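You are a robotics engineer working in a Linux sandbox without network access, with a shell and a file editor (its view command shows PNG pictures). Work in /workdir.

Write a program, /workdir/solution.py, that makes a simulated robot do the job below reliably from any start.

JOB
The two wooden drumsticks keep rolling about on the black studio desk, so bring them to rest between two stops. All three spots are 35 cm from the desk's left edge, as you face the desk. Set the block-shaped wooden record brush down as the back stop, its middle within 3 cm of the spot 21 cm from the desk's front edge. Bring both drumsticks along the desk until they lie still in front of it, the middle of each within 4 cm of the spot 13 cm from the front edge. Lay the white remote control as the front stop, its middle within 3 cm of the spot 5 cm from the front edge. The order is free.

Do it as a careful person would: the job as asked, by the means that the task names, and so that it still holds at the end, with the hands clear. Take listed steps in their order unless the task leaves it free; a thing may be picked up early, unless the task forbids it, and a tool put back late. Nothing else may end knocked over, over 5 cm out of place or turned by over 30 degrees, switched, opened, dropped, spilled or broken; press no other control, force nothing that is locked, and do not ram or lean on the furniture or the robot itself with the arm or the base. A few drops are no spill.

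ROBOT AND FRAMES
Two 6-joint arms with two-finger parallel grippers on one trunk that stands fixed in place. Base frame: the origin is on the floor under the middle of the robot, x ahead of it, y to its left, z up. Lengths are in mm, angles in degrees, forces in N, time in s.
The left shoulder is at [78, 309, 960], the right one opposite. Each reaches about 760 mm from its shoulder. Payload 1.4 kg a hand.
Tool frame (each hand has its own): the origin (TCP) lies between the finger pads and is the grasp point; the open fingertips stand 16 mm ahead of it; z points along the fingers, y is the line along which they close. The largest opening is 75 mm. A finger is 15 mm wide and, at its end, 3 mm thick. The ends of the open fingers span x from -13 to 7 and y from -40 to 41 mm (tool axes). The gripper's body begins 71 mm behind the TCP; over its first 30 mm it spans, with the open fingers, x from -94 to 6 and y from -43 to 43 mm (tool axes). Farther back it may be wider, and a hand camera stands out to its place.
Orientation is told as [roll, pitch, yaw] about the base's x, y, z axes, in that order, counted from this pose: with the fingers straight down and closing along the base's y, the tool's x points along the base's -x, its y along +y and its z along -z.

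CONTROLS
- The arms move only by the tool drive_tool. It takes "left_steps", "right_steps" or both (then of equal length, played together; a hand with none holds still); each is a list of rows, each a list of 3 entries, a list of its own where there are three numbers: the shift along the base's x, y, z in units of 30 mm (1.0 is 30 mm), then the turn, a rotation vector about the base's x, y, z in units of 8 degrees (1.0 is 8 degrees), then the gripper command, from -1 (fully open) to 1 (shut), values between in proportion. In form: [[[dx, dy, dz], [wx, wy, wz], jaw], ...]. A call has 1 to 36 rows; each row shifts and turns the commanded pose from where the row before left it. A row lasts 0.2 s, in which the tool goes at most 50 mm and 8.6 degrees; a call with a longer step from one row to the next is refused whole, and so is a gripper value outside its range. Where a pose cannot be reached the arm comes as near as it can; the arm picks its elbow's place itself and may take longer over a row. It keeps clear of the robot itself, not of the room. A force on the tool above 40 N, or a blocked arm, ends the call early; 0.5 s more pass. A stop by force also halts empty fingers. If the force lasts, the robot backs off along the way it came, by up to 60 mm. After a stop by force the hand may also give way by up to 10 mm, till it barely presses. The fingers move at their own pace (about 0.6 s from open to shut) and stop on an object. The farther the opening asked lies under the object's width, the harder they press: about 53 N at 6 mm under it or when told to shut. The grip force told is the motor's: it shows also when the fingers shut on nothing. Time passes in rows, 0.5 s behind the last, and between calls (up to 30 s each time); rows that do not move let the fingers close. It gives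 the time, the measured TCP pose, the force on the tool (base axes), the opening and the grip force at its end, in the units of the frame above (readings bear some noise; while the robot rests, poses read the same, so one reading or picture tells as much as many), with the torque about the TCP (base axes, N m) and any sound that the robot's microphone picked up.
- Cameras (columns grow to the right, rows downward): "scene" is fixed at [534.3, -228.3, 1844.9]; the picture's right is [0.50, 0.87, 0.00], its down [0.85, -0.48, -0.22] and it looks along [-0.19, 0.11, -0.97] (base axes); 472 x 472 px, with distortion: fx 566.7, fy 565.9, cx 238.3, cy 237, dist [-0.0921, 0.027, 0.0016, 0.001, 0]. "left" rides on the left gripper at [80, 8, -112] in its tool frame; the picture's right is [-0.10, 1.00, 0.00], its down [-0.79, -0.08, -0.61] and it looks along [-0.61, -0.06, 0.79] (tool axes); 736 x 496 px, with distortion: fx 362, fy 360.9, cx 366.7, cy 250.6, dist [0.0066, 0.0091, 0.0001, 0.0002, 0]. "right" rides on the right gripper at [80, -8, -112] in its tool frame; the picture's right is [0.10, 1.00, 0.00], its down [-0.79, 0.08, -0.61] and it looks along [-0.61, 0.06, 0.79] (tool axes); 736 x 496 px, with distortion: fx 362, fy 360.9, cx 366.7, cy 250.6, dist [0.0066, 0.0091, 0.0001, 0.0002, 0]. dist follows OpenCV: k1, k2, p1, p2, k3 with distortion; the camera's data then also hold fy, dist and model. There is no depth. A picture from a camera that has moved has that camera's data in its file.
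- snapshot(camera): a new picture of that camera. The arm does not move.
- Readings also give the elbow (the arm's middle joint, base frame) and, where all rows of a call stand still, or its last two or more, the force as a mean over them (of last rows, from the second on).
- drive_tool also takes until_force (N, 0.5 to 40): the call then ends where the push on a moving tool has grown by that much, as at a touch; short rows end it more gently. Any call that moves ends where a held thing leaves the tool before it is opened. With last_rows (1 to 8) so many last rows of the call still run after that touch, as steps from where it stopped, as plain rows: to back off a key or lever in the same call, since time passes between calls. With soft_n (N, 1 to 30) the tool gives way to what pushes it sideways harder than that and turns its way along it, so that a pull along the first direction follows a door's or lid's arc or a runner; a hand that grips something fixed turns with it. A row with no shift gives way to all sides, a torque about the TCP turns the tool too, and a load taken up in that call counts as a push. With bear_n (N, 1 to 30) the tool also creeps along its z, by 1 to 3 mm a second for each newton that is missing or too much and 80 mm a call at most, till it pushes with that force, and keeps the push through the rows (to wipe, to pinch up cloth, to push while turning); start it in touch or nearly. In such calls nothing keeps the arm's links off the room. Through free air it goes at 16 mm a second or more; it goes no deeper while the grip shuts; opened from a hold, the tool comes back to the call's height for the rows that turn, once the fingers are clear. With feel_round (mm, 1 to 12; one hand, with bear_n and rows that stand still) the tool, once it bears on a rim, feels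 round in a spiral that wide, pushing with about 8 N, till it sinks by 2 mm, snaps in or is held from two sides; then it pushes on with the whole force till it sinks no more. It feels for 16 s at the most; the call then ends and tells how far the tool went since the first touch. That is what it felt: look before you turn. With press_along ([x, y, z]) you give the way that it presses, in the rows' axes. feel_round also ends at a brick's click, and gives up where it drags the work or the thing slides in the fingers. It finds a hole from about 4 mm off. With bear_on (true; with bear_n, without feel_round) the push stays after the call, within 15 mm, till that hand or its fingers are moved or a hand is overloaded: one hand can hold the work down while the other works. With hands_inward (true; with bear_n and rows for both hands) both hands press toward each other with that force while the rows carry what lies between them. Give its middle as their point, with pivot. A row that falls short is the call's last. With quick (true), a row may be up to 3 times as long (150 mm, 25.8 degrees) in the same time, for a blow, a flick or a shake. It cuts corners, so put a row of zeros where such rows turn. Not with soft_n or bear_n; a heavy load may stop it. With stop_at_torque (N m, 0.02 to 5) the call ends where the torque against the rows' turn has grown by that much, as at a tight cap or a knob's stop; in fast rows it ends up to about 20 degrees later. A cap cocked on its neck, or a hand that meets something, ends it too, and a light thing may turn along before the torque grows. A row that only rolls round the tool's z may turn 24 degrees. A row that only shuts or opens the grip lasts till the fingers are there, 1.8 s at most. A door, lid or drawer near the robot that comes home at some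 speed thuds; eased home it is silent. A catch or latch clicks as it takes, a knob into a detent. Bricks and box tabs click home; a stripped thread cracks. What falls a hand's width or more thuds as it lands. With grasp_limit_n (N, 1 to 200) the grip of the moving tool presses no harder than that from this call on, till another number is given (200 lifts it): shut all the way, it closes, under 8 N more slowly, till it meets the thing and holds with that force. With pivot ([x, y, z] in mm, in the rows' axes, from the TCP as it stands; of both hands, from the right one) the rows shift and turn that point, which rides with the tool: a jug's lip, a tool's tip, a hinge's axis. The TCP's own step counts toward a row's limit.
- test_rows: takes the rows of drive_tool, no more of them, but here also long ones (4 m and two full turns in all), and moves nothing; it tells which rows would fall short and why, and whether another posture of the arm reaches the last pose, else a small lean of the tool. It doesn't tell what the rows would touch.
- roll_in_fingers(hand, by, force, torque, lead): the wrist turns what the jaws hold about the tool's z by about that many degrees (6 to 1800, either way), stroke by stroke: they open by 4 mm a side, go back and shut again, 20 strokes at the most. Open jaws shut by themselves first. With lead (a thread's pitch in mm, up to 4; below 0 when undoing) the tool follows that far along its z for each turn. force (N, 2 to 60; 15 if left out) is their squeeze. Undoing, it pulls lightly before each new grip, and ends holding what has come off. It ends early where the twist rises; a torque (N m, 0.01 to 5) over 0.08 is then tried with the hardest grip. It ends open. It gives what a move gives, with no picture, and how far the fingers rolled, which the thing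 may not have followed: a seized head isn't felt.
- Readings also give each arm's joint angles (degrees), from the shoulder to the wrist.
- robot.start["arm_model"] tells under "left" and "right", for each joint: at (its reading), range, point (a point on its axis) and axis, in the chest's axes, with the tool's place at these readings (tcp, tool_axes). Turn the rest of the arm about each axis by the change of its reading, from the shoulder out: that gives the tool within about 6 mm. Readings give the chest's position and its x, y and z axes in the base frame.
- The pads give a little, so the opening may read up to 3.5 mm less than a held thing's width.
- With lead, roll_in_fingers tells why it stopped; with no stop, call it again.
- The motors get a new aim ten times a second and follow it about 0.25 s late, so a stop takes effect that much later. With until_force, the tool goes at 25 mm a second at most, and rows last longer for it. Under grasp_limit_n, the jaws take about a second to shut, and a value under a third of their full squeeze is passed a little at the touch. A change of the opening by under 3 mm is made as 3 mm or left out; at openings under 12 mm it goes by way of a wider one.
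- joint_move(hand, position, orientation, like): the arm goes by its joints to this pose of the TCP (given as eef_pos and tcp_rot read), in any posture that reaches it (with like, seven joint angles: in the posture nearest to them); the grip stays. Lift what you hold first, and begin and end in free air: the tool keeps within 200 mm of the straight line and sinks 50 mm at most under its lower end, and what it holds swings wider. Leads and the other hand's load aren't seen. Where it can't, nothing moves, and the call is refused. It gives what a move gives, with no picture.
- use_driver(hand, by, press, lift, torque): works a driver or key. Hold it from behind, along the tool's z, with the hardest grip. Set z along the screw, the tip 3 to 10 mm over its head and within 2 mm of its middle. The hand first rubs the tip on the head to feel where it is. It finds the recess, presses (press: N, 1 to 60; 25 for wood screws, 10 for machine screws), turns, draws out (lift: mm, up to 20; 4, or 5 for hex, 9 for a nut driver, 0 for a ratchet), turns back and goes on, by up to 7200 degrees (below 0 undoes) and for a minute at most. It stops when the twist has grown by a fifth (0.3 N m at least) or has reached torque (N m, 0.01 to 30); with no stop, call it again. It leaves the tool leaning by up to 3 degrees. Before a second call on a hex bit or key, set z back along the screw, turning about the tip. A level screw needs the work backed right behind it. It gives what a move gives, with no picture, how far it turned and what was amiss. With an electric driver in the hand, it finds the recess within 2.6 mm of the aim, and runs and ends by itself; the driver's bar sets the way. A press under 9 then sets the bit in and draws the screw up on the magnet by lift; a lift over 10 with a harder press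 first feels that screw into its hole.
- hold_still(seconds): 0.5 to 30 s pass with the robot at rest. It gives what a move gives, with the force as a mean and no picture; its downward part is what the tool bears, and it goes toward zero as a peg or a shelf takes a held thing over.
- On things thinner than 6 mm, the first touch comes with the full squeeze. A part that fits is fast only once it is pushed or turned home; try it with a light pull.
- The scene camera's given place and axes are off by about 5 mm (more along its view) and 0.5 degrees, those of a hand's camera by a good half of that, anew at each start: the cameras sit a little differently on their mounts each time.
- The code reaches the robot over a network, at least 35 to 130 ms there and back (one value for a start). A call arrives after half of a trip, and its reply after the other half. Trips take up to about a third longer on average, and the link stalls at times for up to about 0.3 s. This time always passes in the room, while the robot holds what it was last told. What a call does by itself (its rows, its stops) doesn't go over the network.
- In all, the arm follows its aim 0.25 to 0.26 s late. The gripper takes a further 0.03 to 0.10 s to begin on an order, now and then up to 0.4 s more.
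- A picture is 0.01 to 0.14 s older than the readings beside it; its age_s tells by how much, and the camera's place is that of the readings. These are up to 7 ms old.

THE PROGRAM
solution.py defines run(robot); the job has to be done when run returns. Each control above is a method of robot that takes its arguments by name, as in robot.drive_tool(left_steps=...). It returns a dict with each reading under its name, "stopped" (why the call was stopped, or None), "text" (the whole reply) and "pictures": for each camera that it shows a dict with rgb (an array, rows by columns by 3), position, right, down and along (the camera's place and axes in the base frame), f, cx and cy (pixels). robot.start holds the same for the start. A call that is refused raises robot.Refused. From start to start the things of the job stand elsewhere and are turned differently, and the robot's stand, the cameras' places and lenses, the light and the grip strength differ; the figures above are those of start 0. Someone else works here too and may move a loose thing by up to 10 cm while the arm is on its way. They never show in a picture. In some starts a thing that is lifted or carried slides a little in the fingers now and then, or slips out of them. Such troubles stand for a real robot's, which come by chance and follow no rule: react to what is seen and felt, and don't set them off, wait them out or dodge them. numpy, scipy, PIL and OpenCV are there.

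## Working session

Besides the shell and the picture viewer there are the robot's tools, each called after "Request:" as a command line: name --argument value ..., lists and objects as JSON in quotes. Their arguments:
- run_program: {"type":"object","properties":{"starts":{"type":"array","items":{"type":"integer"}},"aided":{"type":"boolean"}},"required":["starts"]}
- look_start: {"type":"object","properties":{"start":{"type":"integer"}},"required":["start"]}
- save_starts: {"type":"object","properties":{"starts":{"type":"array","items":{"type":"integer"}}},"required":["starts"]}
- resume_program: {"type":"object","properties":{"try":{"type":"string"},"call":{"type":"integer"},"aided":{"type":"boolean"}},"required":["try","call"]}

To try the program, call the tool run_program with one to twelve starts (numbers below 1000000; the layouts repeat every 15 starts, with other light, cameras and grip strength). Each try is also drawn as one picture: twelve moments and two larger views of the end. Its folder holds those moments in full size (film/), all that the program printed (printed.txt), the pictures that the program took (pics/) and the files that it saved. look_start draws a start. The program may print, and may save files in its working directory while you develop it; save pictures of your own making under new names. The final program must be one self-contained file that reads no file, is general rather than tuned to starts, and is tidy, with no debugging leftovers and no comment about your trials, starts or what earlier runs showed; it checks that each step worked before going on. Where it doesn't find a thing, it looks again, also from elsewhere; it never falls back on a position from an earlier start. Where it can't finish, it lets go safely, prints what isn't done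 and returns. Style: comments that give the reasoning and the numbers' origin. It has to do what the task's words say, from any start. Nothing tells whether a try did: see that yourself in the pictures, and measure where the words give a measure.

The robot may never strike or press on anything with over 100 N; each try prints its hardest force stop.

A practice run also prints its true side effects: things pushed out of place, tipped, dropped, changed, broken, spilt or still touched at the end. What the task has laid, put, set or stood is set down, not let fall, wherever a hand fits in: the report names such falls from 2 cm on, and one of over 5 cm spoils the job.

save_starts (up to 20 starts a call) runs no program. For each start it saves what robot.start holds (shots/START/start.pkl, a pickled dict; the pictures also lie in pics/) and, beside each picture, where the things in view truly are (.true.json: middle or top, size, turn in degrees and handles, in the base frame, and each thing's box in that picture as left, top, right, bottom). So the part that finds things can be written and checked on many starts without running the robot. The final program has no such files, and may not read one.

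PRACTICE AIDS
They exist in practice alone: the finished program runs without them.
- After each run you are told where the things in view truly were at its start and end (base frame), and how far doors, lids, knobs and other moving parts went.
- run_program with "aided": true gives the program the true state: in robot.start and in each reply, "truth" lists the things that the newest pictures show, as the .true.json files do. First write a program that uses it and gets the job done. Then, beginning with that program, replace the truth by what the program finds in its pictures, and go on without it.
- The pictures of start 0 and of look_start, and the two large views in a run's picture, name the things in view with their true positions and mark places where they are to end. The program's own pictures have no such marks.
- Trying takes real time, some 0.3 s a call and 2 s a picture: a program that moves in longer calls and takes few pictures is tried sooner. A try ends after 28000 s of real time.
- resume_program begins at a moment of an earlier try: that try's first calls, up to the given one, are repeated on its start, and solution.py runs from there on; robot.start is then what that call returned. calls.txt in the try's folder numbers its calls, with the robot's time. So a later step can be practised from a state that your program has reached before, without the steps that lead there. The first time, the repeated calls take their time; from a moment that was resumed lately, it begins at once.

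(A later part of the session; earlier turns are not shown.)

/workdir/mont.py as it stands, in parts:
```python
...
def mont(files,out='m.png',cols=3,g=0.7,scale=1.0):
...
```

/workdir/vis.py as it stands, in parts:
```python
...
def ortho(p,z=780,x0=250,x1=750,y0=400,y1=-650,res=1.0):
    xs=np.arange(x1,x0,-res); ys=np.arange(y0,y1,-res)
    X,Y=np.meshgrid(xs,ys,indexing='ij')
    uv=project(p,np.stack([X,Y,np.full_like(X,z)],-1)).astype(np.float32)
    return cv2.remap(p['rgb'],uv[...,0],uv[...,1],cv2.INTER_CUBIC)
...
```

View /workdir/m.png

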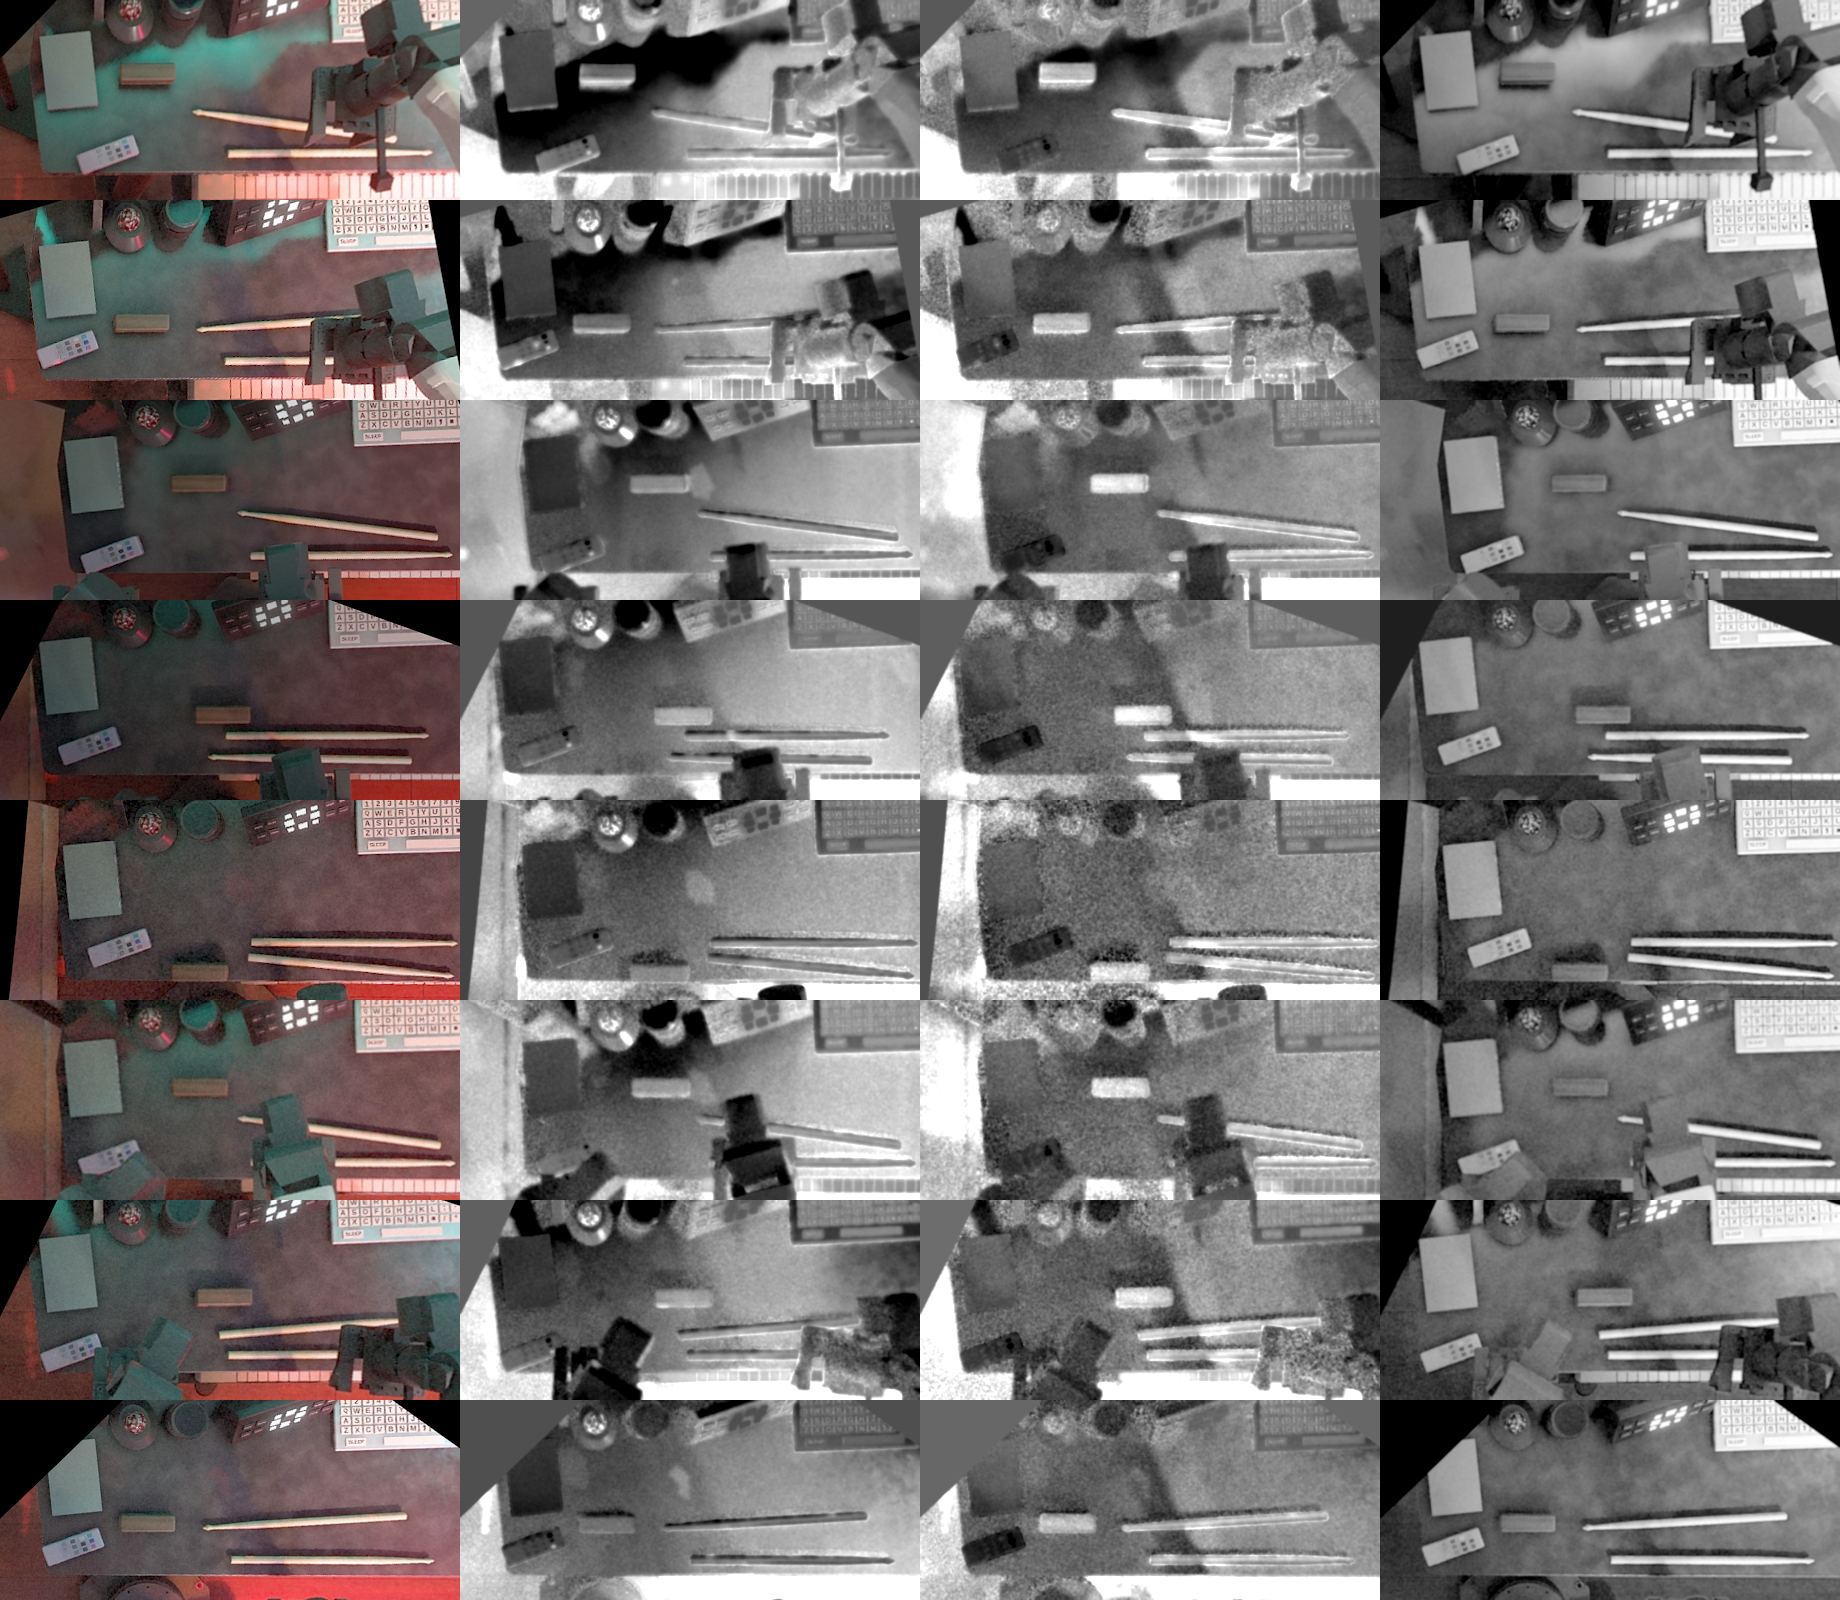

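```bash
cd /workdir; cat > solution.py <<'E'
import numpy as np, pickle
from scipy.spatial.transform import Rotation as Rot
R0=np.diag([-1.,1,-1])
def rpy(r): return Rot.from_euler('xyz',r,degrees=True).as_matrix()@R0
def J(w): return 1-2*w/75
def run(robot):
    st=robot.start
    cmd={h:[np.array(st[h+'_eef_pos']),rpy(st[h+'_tcp_rot'])] for h in ('left','right')}
    log=[]
    def tr(r): return ' '.join(f"{t['name'][:4]}{t['centre']}{t['yaw']}/{t['tilt']}" for t in r['truth'] if 'foot_top_z' in t and t['name'][:4] in watch) if isinstance(r['truth'],list) else str(r['truth'])[:300]
    watch=['drum']
    def show(tag,r,hs):
        for h in hs:
            p=np.array(r[h+'_eef_pos']); R=rpy(r[h+'_tcp_rot'])
            print(tag,h[0],r['t'],p,'e',(p-cmd[h][0]).round(1),np.degrees(Rot.from_matrix(R@cmd[h][1].T).as_rotvec()).round(1),'F',r[h+'_force'],'w',r[h+'_grip_width'],r[h+'_finger_force'],r['stopped'] or '',tr(r))
    def move(tag,tg,jaw=-1,step=30,n=1,**kw):
        d={}
        for h,(p,R) in tg.items():
            dp=np.array(p,float)-cmd[h][0]; w=np.degrees(Rot.from_matrix(R@cmd[h][1].T).as_rotvec()); d[h]=(dp,w)
            n=max(n,int(np.ceil(max(np.linalg.norm(dp)/step,np.linalg.norm(w)/8))))
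        a={h+'_steps':[[list(dp/n/30),list(w/n/8),jaw]]*n for h,(dp,w) in d.items()}
        r=robot.drive_tool(**a,**kw)
        for h,(p,R) in tg.items(): cmd[h]=[np.array(p,float),R]
        show(tag,r,tg); log.append((tag,r)); return r
    def snap(c):
        r=robot.snapshot(camera=c); log.append(('snap',r)); print('  snap',tr(r)); return r
    move('park',{'left':([190,330,1000],rpy([0,0,0])),'right':([190,-330,1000],rpy([0,0,0]))}); snap('scene')
    def T(t,yaw=90): return Rot.from_euler('x',t,degrees=True).as_matrix()@rpy([0,0,yaw])
    # brush, opposite flip
    watch[:]=['velv']
    R=T(25,-90)
    move('o',{'right':([400,-200,930],R)})
    move('hov',{'right':(np.array([530,21,800])-70*R[:,2],R)}); snap('right'); snap('scene')
    move('dn',{'right':([530,21,794],R)},jaw=J(60),step=10); snap('right')
    move('grip',{'right':cmd['right']},jaw=1,grasp_limit_n=25); snap('right')
    move('lift',{'right':([530,21,818],R)},jaw=1,step=8); snap('right')
    move('carry',{'right':([558,-56,814],R)},jaw=1,step=12); snap('right')
    move('dn',{'right':([558,-56,790],R)},jaw=1,step=4); snap('right')
    move('open',{'right':cmd['right']},jaw=J(58)); snap('right')
    move('up',{'right':(cmd['right'][0]-80*R[:,2],R)},jaw=J(58),step=15); snap('right')
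    move('o',{'right':([400,-250,950],T(0,0))})
    watch[:]=['drum']
    R=T(10)
    for x0,x1,kw in ((430,494,{}),(385,462,{'bear_n':1})):
        move('hov',{'right':([x0,-293,850],R)},jaw=J(34)); snap('right')
        move('dn',{'right':([x0,-293,788],R)},jaw=J(34),step=8); snap('right')
        move('grip',{'right':cmd['right']},jaw=1,grasp_limit_n=20); snap('right')
        move('s',{'right':([x1,-293,793],R)},jaw=1,step=8,**kw); snap('right')
        for y in (-214,-135,-56):
            move('s',{'right':([x1,y,793],R)},jaw=1,step=10,**kw); snap('right')
        snap('scene')
        move('dn',{'right':([x1,-56,788],R)},jaw=1,step=3); snap('right')
        move('open',{'right':cmd['right']},jaw=J(24)); snap('right')
        move('wait',{'right':cmd['right']},jaw=J(24),n=5); snap('right')
        move('up',{'right':([x1,-56,850],R)},jaw=J(24),step=8); snap('right')
    robot.hold_still(seconds=10); snap('right')
    move('park',{'right':([190,-330,1000],rpy([0,0,0]))}); snap('scene')
    pickle.dump(log,open('log.pkl','wb'))
E
```

```text
(no output)
```

Request:
run_program --starts '[15]' --aided true

```text
start 15: the program ran to its end; ended at 83 s after 71 calls; force stops 0; side effects: none; picture: runs/007_start15/film.png
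truly, at the start (base frame, mm): velvet brush middle [530.0, 21.0, 795.0], turned -90.0 degrees; studio desk top [490.0, -520.0, 780.0], turned -90.0 degrees; drumstick middle [430.0, -293.0, 787.0], turned -90.0 degrees; drumstick middle [385.0, -293.0, 787.0], turned -90.0 degrees; remote control middle [414.0, 173.0, 787.0], turned -160.0 degrees; remote control pink key middle [417.0, 131.0, 794.0], slid to -0.0 (shut 0.0, open 1.0); remote control brightness two key middle [411.0, 148.0, 794.0], slid to -0.0 (shut 0.0, open 1.0); remote control blue key middle [428.0, 135.0, 794.0], slid to -0.0 (shut 0.0, open 1.0); remote control brightness one key middle [422.0, 152.0, 794.0], slid to -0.0 (shut 0.0, open 1.0); remote control teal key middle [439.0, 139.0, 794.0], slid to -0.0 (shut 0.0, open 1.0); remote control white key middle [432.0, 156.0, 794.0], slid to -0.0 (shut 0.0, open 1.0); music keyboard lowest g key middle [376.0, -251.0, 643.0], turned to -0.0 degrees (shut 0.0, open 4.0); music keyboard lowest g sharp key middle [415.0, -263.0, 649.0], turned to -0.0 degrees (shut 0.0, open 4.0); music keyboard lowest a key middle [376.0, -274.0, 643.0], turned to -0.0 degrees (shut 0.0, open 4.0); music keyboard lowest f sharp key middle [415.0, -239.0, 649.0], turned to -0.0 degrees (shut 0.0, open 4.0); music keyboard lowest a sharp key middle [415.0, -286.0, 649.0], turned to -0.0 degrees (shut 0.0, open 4.0)
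truly, at the end (base frame, mm): velvet brush middle [563.0, -53.0, 795.0], turned -93.0 degrees; studio desk top [490.0, -520.0, 780.0], turned -90.0 degrees; drumstick middle [493.0, -60.0, 787.0], turned -93.0 degrees; drumstick middle [462.0, -63.0, 787.0], turned -94.0 degrees; remote control middle [414.0, 173.0, 787.0], turned -160.0 degrees; remote control brightness two key middle [411.0, 148.0, 794.0], slid to -0.0 (shut 0.0, open 1.0); remote control brightness one key middle [422.0, 152.0, 794.0], slid to -0.0 (shut 0.0, open 1.0); remote control white key middle [432.0, 156.0, 794.0], slid to -0.0 (shut 0.0, open 1.0); remote control pink key middle [417.0, 131.0, 794.0], slid to -0.0 (shut 0.0, open 1.0); remote control blue key middle [428.0, 135.0, 794.0], slid to -0.0 (shut 0.0, open 1.0); remote control teal key middle [439.0, 139.0, 794.0], slid to -0.0 (shut 0.0, open 1.0); music keyboard low d key middle [376.0, -345.0, 643.0], turned to -0.0 degrees (shut 0.0, open 4.0); music keyboard lowest a key middle [376.0, -274.0, 643.0], turned to -0.0 degrees (shut 0.0, open 4.0); music keyboard low c key middle [383.0, -320.0, 643.0], turned to -0.0 degrees (shut 0.0, open 4.0); music keyboard lowest b key middle [383.0, -299.0, 643.0], turned to -0.0 degrees (shut 0.0, open 4.0); music keyboard low e key middle [383.0, -370.0, 643.0], turned to -0.0 degrees (shut 0.0, open 4.0)
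truly, parts that move: remote control pink key slides from 0 (shut) to 1 (open) mm: -0 at the start, -0 to -0 on the way, -0 at the end; remote control brightness two key slides from 0 (shut) to 1 (open) mm: -0 at the start, -0 to -0 on the way, -0 at the end; remote control blue key slides from 0 (shut) to 1 (open) mm: -0 at the start, -0 to -0 on the way, -0 at the end; remote control brightness one key slides from 0 (shut) to 1 (open) mm: -0 at the start, -0 to -0 on the way, -0 at the end; remote control teal key slides from 0 (shut) to 1 (open) mm: -0 at the start, -0 to -0 on the way, -0 at the end; remote control white key slides from 0 (shut) to 1 (open) mm: -0 at the start, -0 to -0 on the way, -0 at the end; music keyboard lowest g key turns from 0 (shut) to 4 (open) degrees: -0 at the start, -0 to -0 on the way, -0 at the end; music keyboard lowest g sharp key turns from 0 (shut) to 4 (open) degrees: -0 at the start, -0 to -0 on the way, -0 at the end
7.4] [-0.7  0.3 -0.1] F [0.7, 0.4, 6.9] w 14.1 16.0  drum[493.0, -60.0, 787.0]-93.0/9 drum[381.0, -292.0, 787.0]-91.0/9
  snap drum[493.0, -60.0, 787.0]-93.0/9 drum[381.0, -292.0, 787.0]-91.0/9
s r 56.2 [ 458.6 -291.1  795.4] e [-3.4  1.9  2.4] [-0.7  0.1 -0.1] F [-6.5, 0.4, 0.1] w 13.7 15.5  drum[493.0, -60.0, 787.0]-93.0/9 drum[456.0, -292.0, 787.0]-93.0/9
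  snap drum[493.0, -60.0, 787.0]-93.0/9 drum[456.0, -292.0, 787.0]-93.0/9
s r 58.4 [ 461.3 -217.   795.7] e [-0.7 -3.   2.7] [-1.1 -0.5  0. ] F [-8.7, -2.6, 1.5] w 13.7 15.7  drum[493.0, -60.0, 787.0]-93.0/9 drum[459.0, -220.0, 787.0]-93.0/9
  snap drum[493.0, -60.0, 787.0]-93.0/9 drum[459.0, -220.0, 787.0]-93.0/9
s r 60.6 [ 464.6 -138.   796.5] e [ 2.6 -3.   3.5] [-1.2 -1.   0. ] F [-4.2, -3.5, 1.1] w 13.7 16.3  drum[493.0, -60.0, 787.0]-93.0/9 drum[463.0, -142.0, 787.0]-94.0/8
  snap drum[493.0, -60.0, 787.0]-93.0/9 drum[463.0, -142.0, 787.0]-94.0/8
s r 62.9 [464.8 -58.5 797.5] e [ 2.8 -2.5  4.5] [-1.  -1.  -0.1] F [-6.2, -5.8, 1.9] w 13.7 15.8  drum[493.0, -60.0, 787.0]-93.0/9 drum[464.0, -63.0, 787.0]-94.0/8
  snap drum[493.0, -60.0, 787.0]-93.0/9 drum[464.0, -63.0, 787.0]-94.0/8
  snap drum[493.0, -60.0, 787.0]-93.0/9 drum[464.0, -63.0, 787.0]-94.0/8
dn r 64.0 [464.8 -58.3 797.4] e [ 2.8 -2.3  9.4] [-0.9 -1.1 -0.1] F [-0.8, -1.8, 4.2] w 13.7 15.2  drum[493.0, -60.0, 787.0]-93.0/9 drum[464.0, -63.0, 787.0]-94.0/8
  snap drum[493.0, -60.0, 787.0]-93.0/9 drum[464.0, -63.0, 787.0]-94.0/8
open r 64.8 [468.1 -57.9 797.8] e [ 6.1 -1.9  9.8] [-0.9 -1.8 -0.2] F [-0.4, -1.4, 4.2] w 23.7 0.0  drum[493.0, -60.0, 787.0]-93.0/9 drum[465.0, -63.0, 787.0]-94.0/9
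  snap drum[493.0, -60.0, 787.0]-93.0/9 drum[465.0, -63.0, 787.0]-94.0/9
wait r 66.5 [468.1 -57.9 797.8] e [ 6.1 -1.9  9.8] [-0.9 -1.8 -0.2] F [-1.0, -1.5, 4.8] w 23.7 0.1  drum[493.0, -60.0, 787.0]-93.0/9 drum[465.0, -63.0, 787.0]-94.0/9
  snap drum[493.0, -60.0, 787.0]-93.0/9 drum[465.0, -63.0, 787.0]-94.0/9
up r 68.7 [460.3 -57.3 837.3] e [ -1.7  -1.3 -12.7] [-1.2  0.6 -0. ] F [-1.4, -1.7, -1.1] w 23.7 0.2  drum[493.0, -60.0, 787.0]-93.0/9 drum[462.0, -63.0, 787.0]-94.0/9
  snap drum[493.0, -60.0, 787.0]-93.0/9 drum[462.0, -63.0, 787.0]-94.0/9
  snap drum[493.0, -60.0, 787.0]-93.0/9 drum[462.0, -63.0, 787.0]-94.0/9
park r 82.8 [ 191.  -325.4  995.5] e [ 1.   4.6 -4.5] [ 0.1  0.1 -0. ] F [2.7, -1.0, 1.0] w 74.7 0.0  drum[493.0, -60.0, 787.0]-93.0/9 drum[462.0, -63.0, 787.0]-94.0/9
  snap drum[493.0, -60.0, 787.0]-93.0/9 drum[462.0, -63.0, 787.0]-94.0/9
```

```bash
cd /workdir; d=$(ls -d runs/*_start15 | tail -1); echo $d; cat $d/printed.txt | sed 's/\.0\b//g; s/, /,/g' | cut -c1-230
```

```text
runs/007_start15
park l 2.6 [ 192.7  330.8 1000.9] e [2.7 0.8 0.9] [ 0.6 -0.2  0. ] F [1.1,-0.8,1] w 75.1 0.1  drum[430,-293,787]-90/0 drum[385,-293,787]-90/0
park r 2.6 [ 193.6 -330.2 1000. ] e [ 3.6 -0.2  0. ] [-0.  -0.3 -0.3] F [2.8,1.1,2.3] w 75.1 0  drum[430,-293,787]-90/0 drum[385,-293,787]-90/0
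  snap drum[430,-293,787]-90/0 drum[385,-293,787]-90/0
o r 5.6 [ 399.2 -201.9  931.5] e [-0.8 -1.9  1.5] [-0.4 -0.1  0.1] F [-3.9,-0.7,0.9] w 75.1 0.1  velv[530,21,795]-90/0
hov r 8 [528.9  -8.7 869.3] e [-1.1 -0.1  5.9] [ 0.5 -0.4  0.4] F [-11.9,-4.9,-0.6] w 75.1 0.1  velv[530,21,795]-90/0
  snap velv[530,21,795]-90/0
  snap velv[530,21,795]-90/0
dn r 10.3 [528.9  20.7 799.2] e [-1.1 -0.3  5.2] [0.4 0.2 0.1] F [-12.6,-5.4,1.6] w 59.9 0  velv[530,21,795]-90/0
  snap velv[530,21,795]-90/0
grip r 12.5 [529.4  21.6 799.9] e [-0.6  0.6  5.9] [ 0.6 -0.1  0.2] F [-2.9,-2.1,0.5] w 34.8 26.1  velv[535,21,795]-93/1
  snap velv[535,21,795]-93/1
lift r 13.8 [524.6  18.8 803.4] e [ -5.4  -2.2 -14.6] [-0.3  1.6  0.2] F [1.8,0.1,-2.9] w 34.4 25.9  velv[529,19,797]-93/3
  snap velv[529,19,798]-93/3
carry r 15.8 [557.7 -56.2 815.2] e [-0.3 -0.2  1.2] [-0.7 -0.5 -0.1] F [-7,-0.9,0.1] w 34.4 26  velv[562,-55,811]-93/1
  snap velv[562,-55,811]-93/1
dn r 17.6 [559.1 -55.4 799.2] e [1.1 0.6 9.2] [-0.3 -0.5 -0.1] F [-2.6,-0.5,1.5] w 34.4 25.7  velv[563,-54,796]-93/1
  snap velv[563,-54,796]-93/1
open r 18.7 [559.3 -55.4 797.4] e [1.3 0.6 7.4] [-0.1 -0.7 -0. ] F [0.1,0,1.9] w 57.4 0.1  velv[563,-53,795]-93/0
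  snap velv[563,-53,795]-93/0
up r 20.5 [555.6 -89.5 851. ] e [ -2.4   0.3 -11.5] [-0.6  0.9 -0.3] F [7.4,0.8,-1.8] w 57.4 0  velv[563,-53,795]-93/0
  snap velv[563,-53,795]-93/0
o r 23.6 [ 399.2 -246.2  947.5] e [-0.8  3.8 -2.5] [ 0.1  0.8 -0.3] F [9.3,2.4,1] w 74.4 0.1  velv[563,-53,795]-93/0
hov r 26.6 [ 430.4 -292.1  855.1] e [0.4 0.9 5.1] [-0.2 -0.7 -0.2] F [-4.2,0.6,1.2] w 33.7 0.1  drum[430,-293,787]-90/0 drum[385,-293,787]-90/0
  snap drum[430,-293,787]-90/0 drum[385,-293,787]-90/0
dn r 28.8 [ 431.6 -291.5  795.7] e [1.6 1.5 7.7] [-0.3 -0.7 -0.1] F [2.7,-0.9,4.4] w 33.7 0.4  drum[430,-293,787]-90/0 drum[385,-293,787]-90/0
  snap drum[430,-293,787]-90/0 drum[385,-293,787]-90/0
grip r 31.2 [ 427.6 -291.8  795.3] e [-2.4  1.2  7.3] [-0.2  0.2 -0.4] F [1,-0.6,4.7] w 13.7 15.9  drum[425,-292,787]-94/9 drum[385,-293,787]-90/0
  snap drum[425,-292,787]-94/9 drum[385,-293,787]-90/0
s r 33.7 [ 491.4 -290.4  795.5] e [-2.6  2.6  2.5] [-0.3  0.  -0.3] F [-5.9,0.3,0.3] w 13.7 15.9  drum[489,-291,787]-94/8 drum[385,-293,787]-90/0
  snap drum[490,-291,787]-94/8 drum[385,-293,787]-90/0
s r 35.9 [ 491.7 -213.8  796.1] e [-2.3  0.2  3.1] [-0.1 -0.2  0.3] F [-4.7,-1.5,0.3] w 13.7 16  drum[490,-217,787]-93/9 drum[385,-293,787]-90/0
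  snap drum[490,-217,787]-93/9 drum[385,-293,787]-90/0
s r 38.2 [ 494.2 -135.3  796.6] e [ 0.2 -0.3  3.6] [-0.1 -0.6  0.2] F [-6.9,-3.5,0.3] w 13.7 16.1  drum[493,-140,787]-93/8 drum[385,-293,787]-90/0
  snap drum[493,-139,787]-93/8 drum[385,-293,787]-90/0
s r 40.4 [493.9 -56.1 797.5] e [-0.1 -0.1  4.5] [ 0.  -0.5  0.2] F [-6.5,-4.7,1] w 13.7 15.6  drum[493,-61,787]-93/9 drum[385,-293,787]-90/0
  snap drum[493,-61,787]-93/9 drum[385,-293,787]-90/0
  snap drum[493,-61,787]-93/9 drum[385,-293,787]-90/0
dn r 41.5 [494.1 -55.7 797.3] e [0.1 0.3 9.3] [ 0.1 -0.6  0.2] F [-3.7,-3,1.9] w 13.7 16.3  drum[493,-60,787]-93/9 drum[385,-293,787]-90/0
  snap drum[493,-60,787]-93/9 drum[385,-293,787]-90/0
open r 42.7 [495.9 -55.7 797.7] e [1.9 0.3 9.7] [ 0.1 -1.   0.2] F [-3.9,-2.9,1.5] w 23.7 0.2  drum[493,-60,787]-93/9 drum[385,-293,787]-90/0
  snap drum[493,-60,787]-93/9 drum[385,-293,787]-90/0
wait r 44.4 [495.9 -55.7 797.7] e [1.9 0.3 9.7] [ 0.1 -1.   0.2] F [-3.6,-2.7,2.8] w 23.7 0.2  drum[493,-60,787]-93/9 drum[385,-293,787]-90/0
  snap drum[493,-60,787]-93/9 drum[385,-293,787]-90/0
up r 46.6 [491.7 -57.9 839.3] e [ -2.3  -1.9 -10.7] [-0.9  0.7  0.3] F [0.6,-0.6,-1.9] w 23.7 0  drum[493,-60,787]-93/9 drum[385,-293,787]-90/0
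  snap drum[493,-60,787]-93/9 drum[385,-293,787]-90/0
hov r 49.1 [ 382.8 -292.3  849.1] e [-2.2  0.7 -0.9] [-0.8  0.6 -0.1] F [5.5,0.5,-0.1] w 33.7 0  drum[493,-60,787]-93/9 drum[385,-293,787]-90/0
  snap drum[493,-60,787]-93/9 drum[385,-293,787]-90/0
dn r 51.3 [ 386.7 -292.1  795.7] e [1.7 0.9 7.7] [-0.8 -0.6 -0.1] F [1.4,0.8,4.4] w 33.7 0.3  drum[493,-60,787]-93/9 drum[385,-293,787]-90/0
  snap drum[493,-60,787]-93/9 drum[385,-293,787]-90/0
grip r 53.5 [ 382.9 -292.5  795.4] e [-2.1  0.5  7.4] [-0.7  0.3 -0.1] F [0.7,0.4,6.9] w 14.1 16  drum[493,-60,787]-93/9 drum[381,-292,787]-91/9
  snap drum[493,-60,787]-93/9 drum[381,-292,787]-91/9
s r 56.2 [ 458.6 -291.1  795.4] e [-3.4  1.9  2.4] [-0.7  0.1 -0.1] F [-6.5,0.4,0.1] w 13.7 15.5  drum[493,-60,787]-93/9 drum[456,-292,787]-93/9
  snap drum[493,-60,787]-93/9 drum[456,-292,787]-93/9
s r 58.4 [ 461.3 -217.   795.7] e [-0.7 -3.   2.7] [-1.1 -0.5  0. ] F [-8.7,-2.6,1.5] w 13.7 15.7  drum[493,-60,787]-93/9 drum[459,-220,787]-93/9
  snap drum[493,-60,787]-93/9 drum[459,-220,787]-93/9
s r 60.6 [ 464.6 -138.   796.5] e [ 2.6 -3.   3.5] [-1.2 -1.   0. ] F [-4.2,-3.5,1.1] w 13.7 16.3  drum[493,-60,787]-93/9 drum[463,-142,787]-94/8
  snap drum[493,-60,787]-93/9 drum[463,-142,787]-94/8
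s r 62.9 [464.8 -58.5 797.5] e [ 2.8 -2.5  4.5] [-1.  -1.  -0.1] F [-6.2,-5.8,1.9] w 13.7 15.8  drum[493,-60,787]-93/9 drum[464,-63,787]-94/8
  snap drum[493,-60,787]-93/9 drum[464,-63,787]-94/8
  snap drum[493,-60,787]-93/9 drum[464,-63,787]-94/8
dn r 64 [464.8 -58.3 797.4] e [ 2.8 -2.3  9.4] [-0.9 -1.1 -0.1] F [-0.8,-1.8,4.2] w 13.7 15.2  drum[493,-60,787]-93/9 drum[464,-63,787]-94/8
  snap drum[493,-60,787]-93/9 drum[464,-63,787]-94/8
open r 64.8 [468.1 -57.9 797.8] e [ 6.1 -1.9  9.8] [-0.9 -1.8 -0.2] F [-0.4,-1.4,4.2] w 23.7 0  drum[493,-60,787]-93/9 drum[465,-63,787]-94/9
  snap drum[493,-60,787]-93/9 drum[465,-63,787]-94/9
wait r 66.5 [468.1 -57.9 797.8] e [ 6.1 -1.9  9.8] [-0.9 -1.8 -0.2] F [-1,-1.5,4.8] w 23.7 0.1  drum[493,-60,787]-93/9 drum[465,-63,787]-94/9
  snap drum[493,-60,787]-93/9 drum[465,-63,787]-94/9
up r 68.7 [460.3 -57.3 837.3] e [ -1.7  -1.3 -12.7] [-1.2  0.6 -0. ] F [-1.4,-1.7,-1.1] w 23.7 0.2  drum[493,-60,787]-93/9 drum[462,-63,787]-94/9
  snap drum[493,-60,787]-93/9 drum[462,-63,787]-94/9
  snap drum[493,-60,787]-93/9 drum[462,-63,787]-94/9
park r 82.8 [ 191.  -325.4  995.5] e [ 1.   4.6 -4.5] [ 0.1  0.1 -0. ] F [2.7,-1,1] w 74.7 0  drum[493,-60,787]-93/9 drum[462,-63,787]-94/9
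  snap drum[493,-60,787]-93/9 drum[462,-63,787]-94/9
```

```bash
cd /workdir
ls runs/007_start15/pics/*.png | tr '\n' ' ' | sed 's#runs/007_start15/pics/##g'; python3 -c "
from vis import *; from mont import mont
L=pickle.load(open('runs/007_start15/log.pkl','rb'))
P=[(L[i-1][0],c,p) for i,(t,r) in enumerate(L) if t=='snap' for c,p in r['pictures'].items()]
print([(i,t,c[0]) for i,(t,c,p) in enumerate(P)])
mont([P[i][2]['rgb'] for i in (0,1,3,9,10,11,22,23,29,30,33,35)],cols=3,scale=0.75)
"
```

```text
000_left.png 000_right.png 000_scene.png 002_scene.png 006_right.png 007_scene.png 009_right.png 011_right.png 014_right.png 016_right.png 018_right.png 020_right.png 023_right.png 027_right.png 029_right.png 031_right.png 034_right.png 036_right.png 038_right.png 041_right.png 042_scene.png 044_right.png 046_right.png 048_right.png 051_right.png 053_right.png 055_right.png 058_right.png 060_right.png 062_right.png 065_right.png 067_right.png 068_scene.png 070_right.png 072_right.png 074_right.png 077_right.png 080_right.png 082_scene.png [(0, 'park', 's'), (1, 'hov', 'r'), (2, 'snap', 's'), (3, 'dn', 'r'), (4, 'grip', 'r'), (5, 'lift', 'r'), (6, 'carry', 'r'), (7, 'dn', 'r'), (8, 'open', 'r'), (9, 'up', 'r'), (10, 'hov', 'r'), (11, 'dn', 'r'), (12, 'grip', 'r'), (13, 's', 'r'), (14, 's', 'r'), (15, 's', 'r'), (16, 's', 'r'), (17, 'snap', 's'), (18, 'dn', 'r'), (19, 'open', 'r'), (20, 'wait', 'r'), (21, 'up', 'r'), (22, 'hov', 'r'), (23, 'dn', 'r'), (24, 'grip', 'r'), (25, 's', 'r'), (26, 's', 'r'), (27, 's', 'r'), (28, 's', 'r'), (29, 'snap', 's'), (30, 'dn', 'r'), (31, 'open', 'r'), (32, 'wait', 'r'), (33, 'up', 'r'), (34, 'snap', 'r'), (35, 'park', 's')]
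```

View /workdir/m.png

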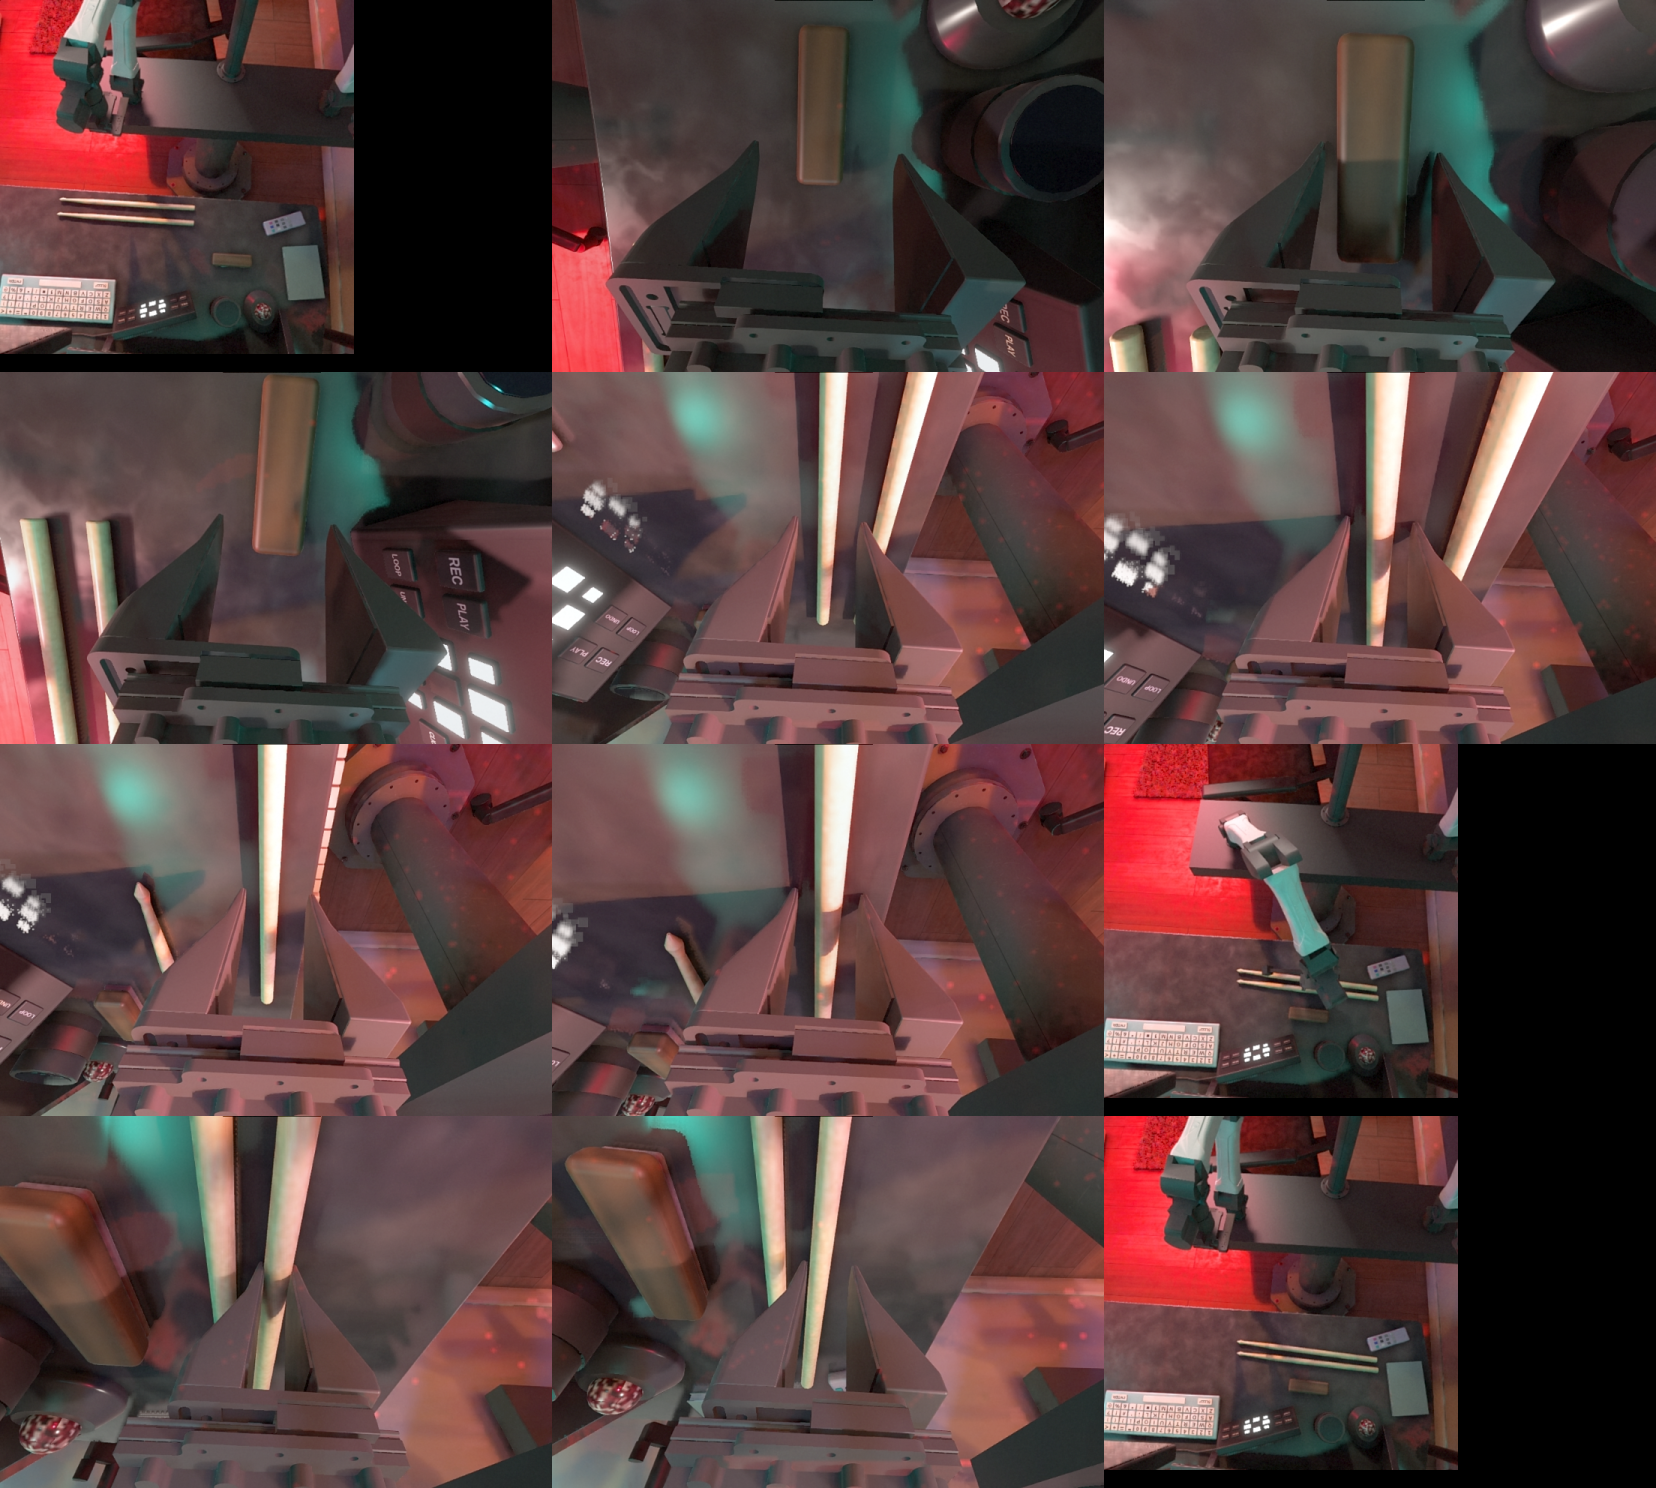

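```bash
cd /workdir; cat > data.py <<'E'
import pickle, json, numpy as np
def truth_of(things):
    T={'sticks':[]}
    for t in things:
        n=t['name']
        if n=='drumstick':
            p=np.array([*t['centre'][:2],t['yaw']%180])
            if not any(np.allclose(p,q) for q in T['sticks']): T['sticks'].append(p)
        elif n=='velvet brush': T['brush']=np.array([*t['centre'][:2],t['yaw']%180])
        elif n=='remote control': T['remote']=np.array([*t['centre'][:2],(t['yaw']+90)%180])
        elif n=='studio desk': T['dy']=t['top'][1]+520
    T['sticks'].sort(key=lambda p:-p[0])
    return T
def load(s):
    d=pickle.load(open(f'shots/{s}/start.pkl','rb'))
    return d,truth_of(sum((json.load(open(f'shots/{s%15}/pics/000_{c}.true.json'))['things'] for c in ('scene','left','right')),[]))
E
python3 -c "
from vis import *; from data import *
acc=[];offs=[]
for s in range(75):
    d,T=load(s); p=d['pictures']['scene']
    # offset of the camera from the remote's and a stick's true place
    r=T['remote']; o=ortho(p,z=794,x0=r[0]-80,x1=r[0]+80,y0=r[1]+100,y1=r[1]-100).astype(np.float32)
    B=np.log(o[...,2]+10); m=np.zeros((100,140),np.uint8)
    a=np.radians(r[2]); u=np.array([np.cos(a),np.sin(a)]); v=np.array([-u[1],u[0]])
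    c=[i*60*u+j*20*v for i,j in((1,1),(1,-1),(-1,-1),(-1,1))]
    cv2.fillPoly(m,[np.array([[70-q[1],50-q[0]] for q in c]).round().astype(np.int32)],1)
    cc=cv2.matchTemplate(B,m.astype(np.float32),cv2.TM_CCOEFF_NORMED); i,j=np.unravel_index(cc.argmax(),cc.shape)
    if cc.max()<0.72: continue
    dx,dy=30-i,30-j; offs.append((dx,dy))
    o=ortho(p,z=780,x0=320+dx,x1=700+dx,y0=340+dy+T['dy'],y1=100+dy+T['dy']).astype(np.float32)
    L=np.log(o+10); L[o.sum(2)==0]=np.nan; acc.append(L-np.nanmedian(L[230:300,130:230],(0,1)))
offs=np.array(offs); print(len(offs),offs.mean(0),offs.std(0),np.abs(offs).max(0))
M=np.nanmedian(acc,0); red=M[...,0]-M[...,1]
for x in range(356,640,12):
    row=cv2.GaussianBlur(red,(0,0),1.5)[700-x]; g=row[:-2]-row[2:]; print(x,340-1-np.nanargmax(g[:100]),end=' | ')
print()
for y in range(110,280,20):
    col=cv2.GaussianBlur(red,(0,0),1.5)[:,340-y]; g=col[2:]-col[:-2]; print(y,700-1-320-np.nanargmax(g[320:]),end=' | ')
im=np.hstack([np.clip(np.nan_to_num(M)*130+100,0,255),np.repeat(np.clip(np.nan_to_num(red)*250+100,0,255)[...,None],3,2)]).astype(np.uint8)
cv2.imwrite('m.png',cv2.resize(im,None,fx=2,fy=2)[...,::-1])
" 2>&1 | grep -v -i warn
```

```text
72 [ 0.54166667 -1.26388889] [6.27149083 6.40527789] [15 17]
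356 278 | 368 283 | 380 284 | 392 285 | 404 288 | 416 288 | 428 290 | 440 293 | 452 294 | 464 295 | 476 296 | 488 298 | 500 300 | 512 297 | 524 299 | 536 284 | 548 286 | 560 287 | 572 288 | 584 289 | 596 290 | 608 290 | 620 300 | 632 300 | 
110 349 | 130 349 | 150 350 | 170 350 | 190 349 | 210 350 | 230 349 | 250 350 | 270 353 | 
```

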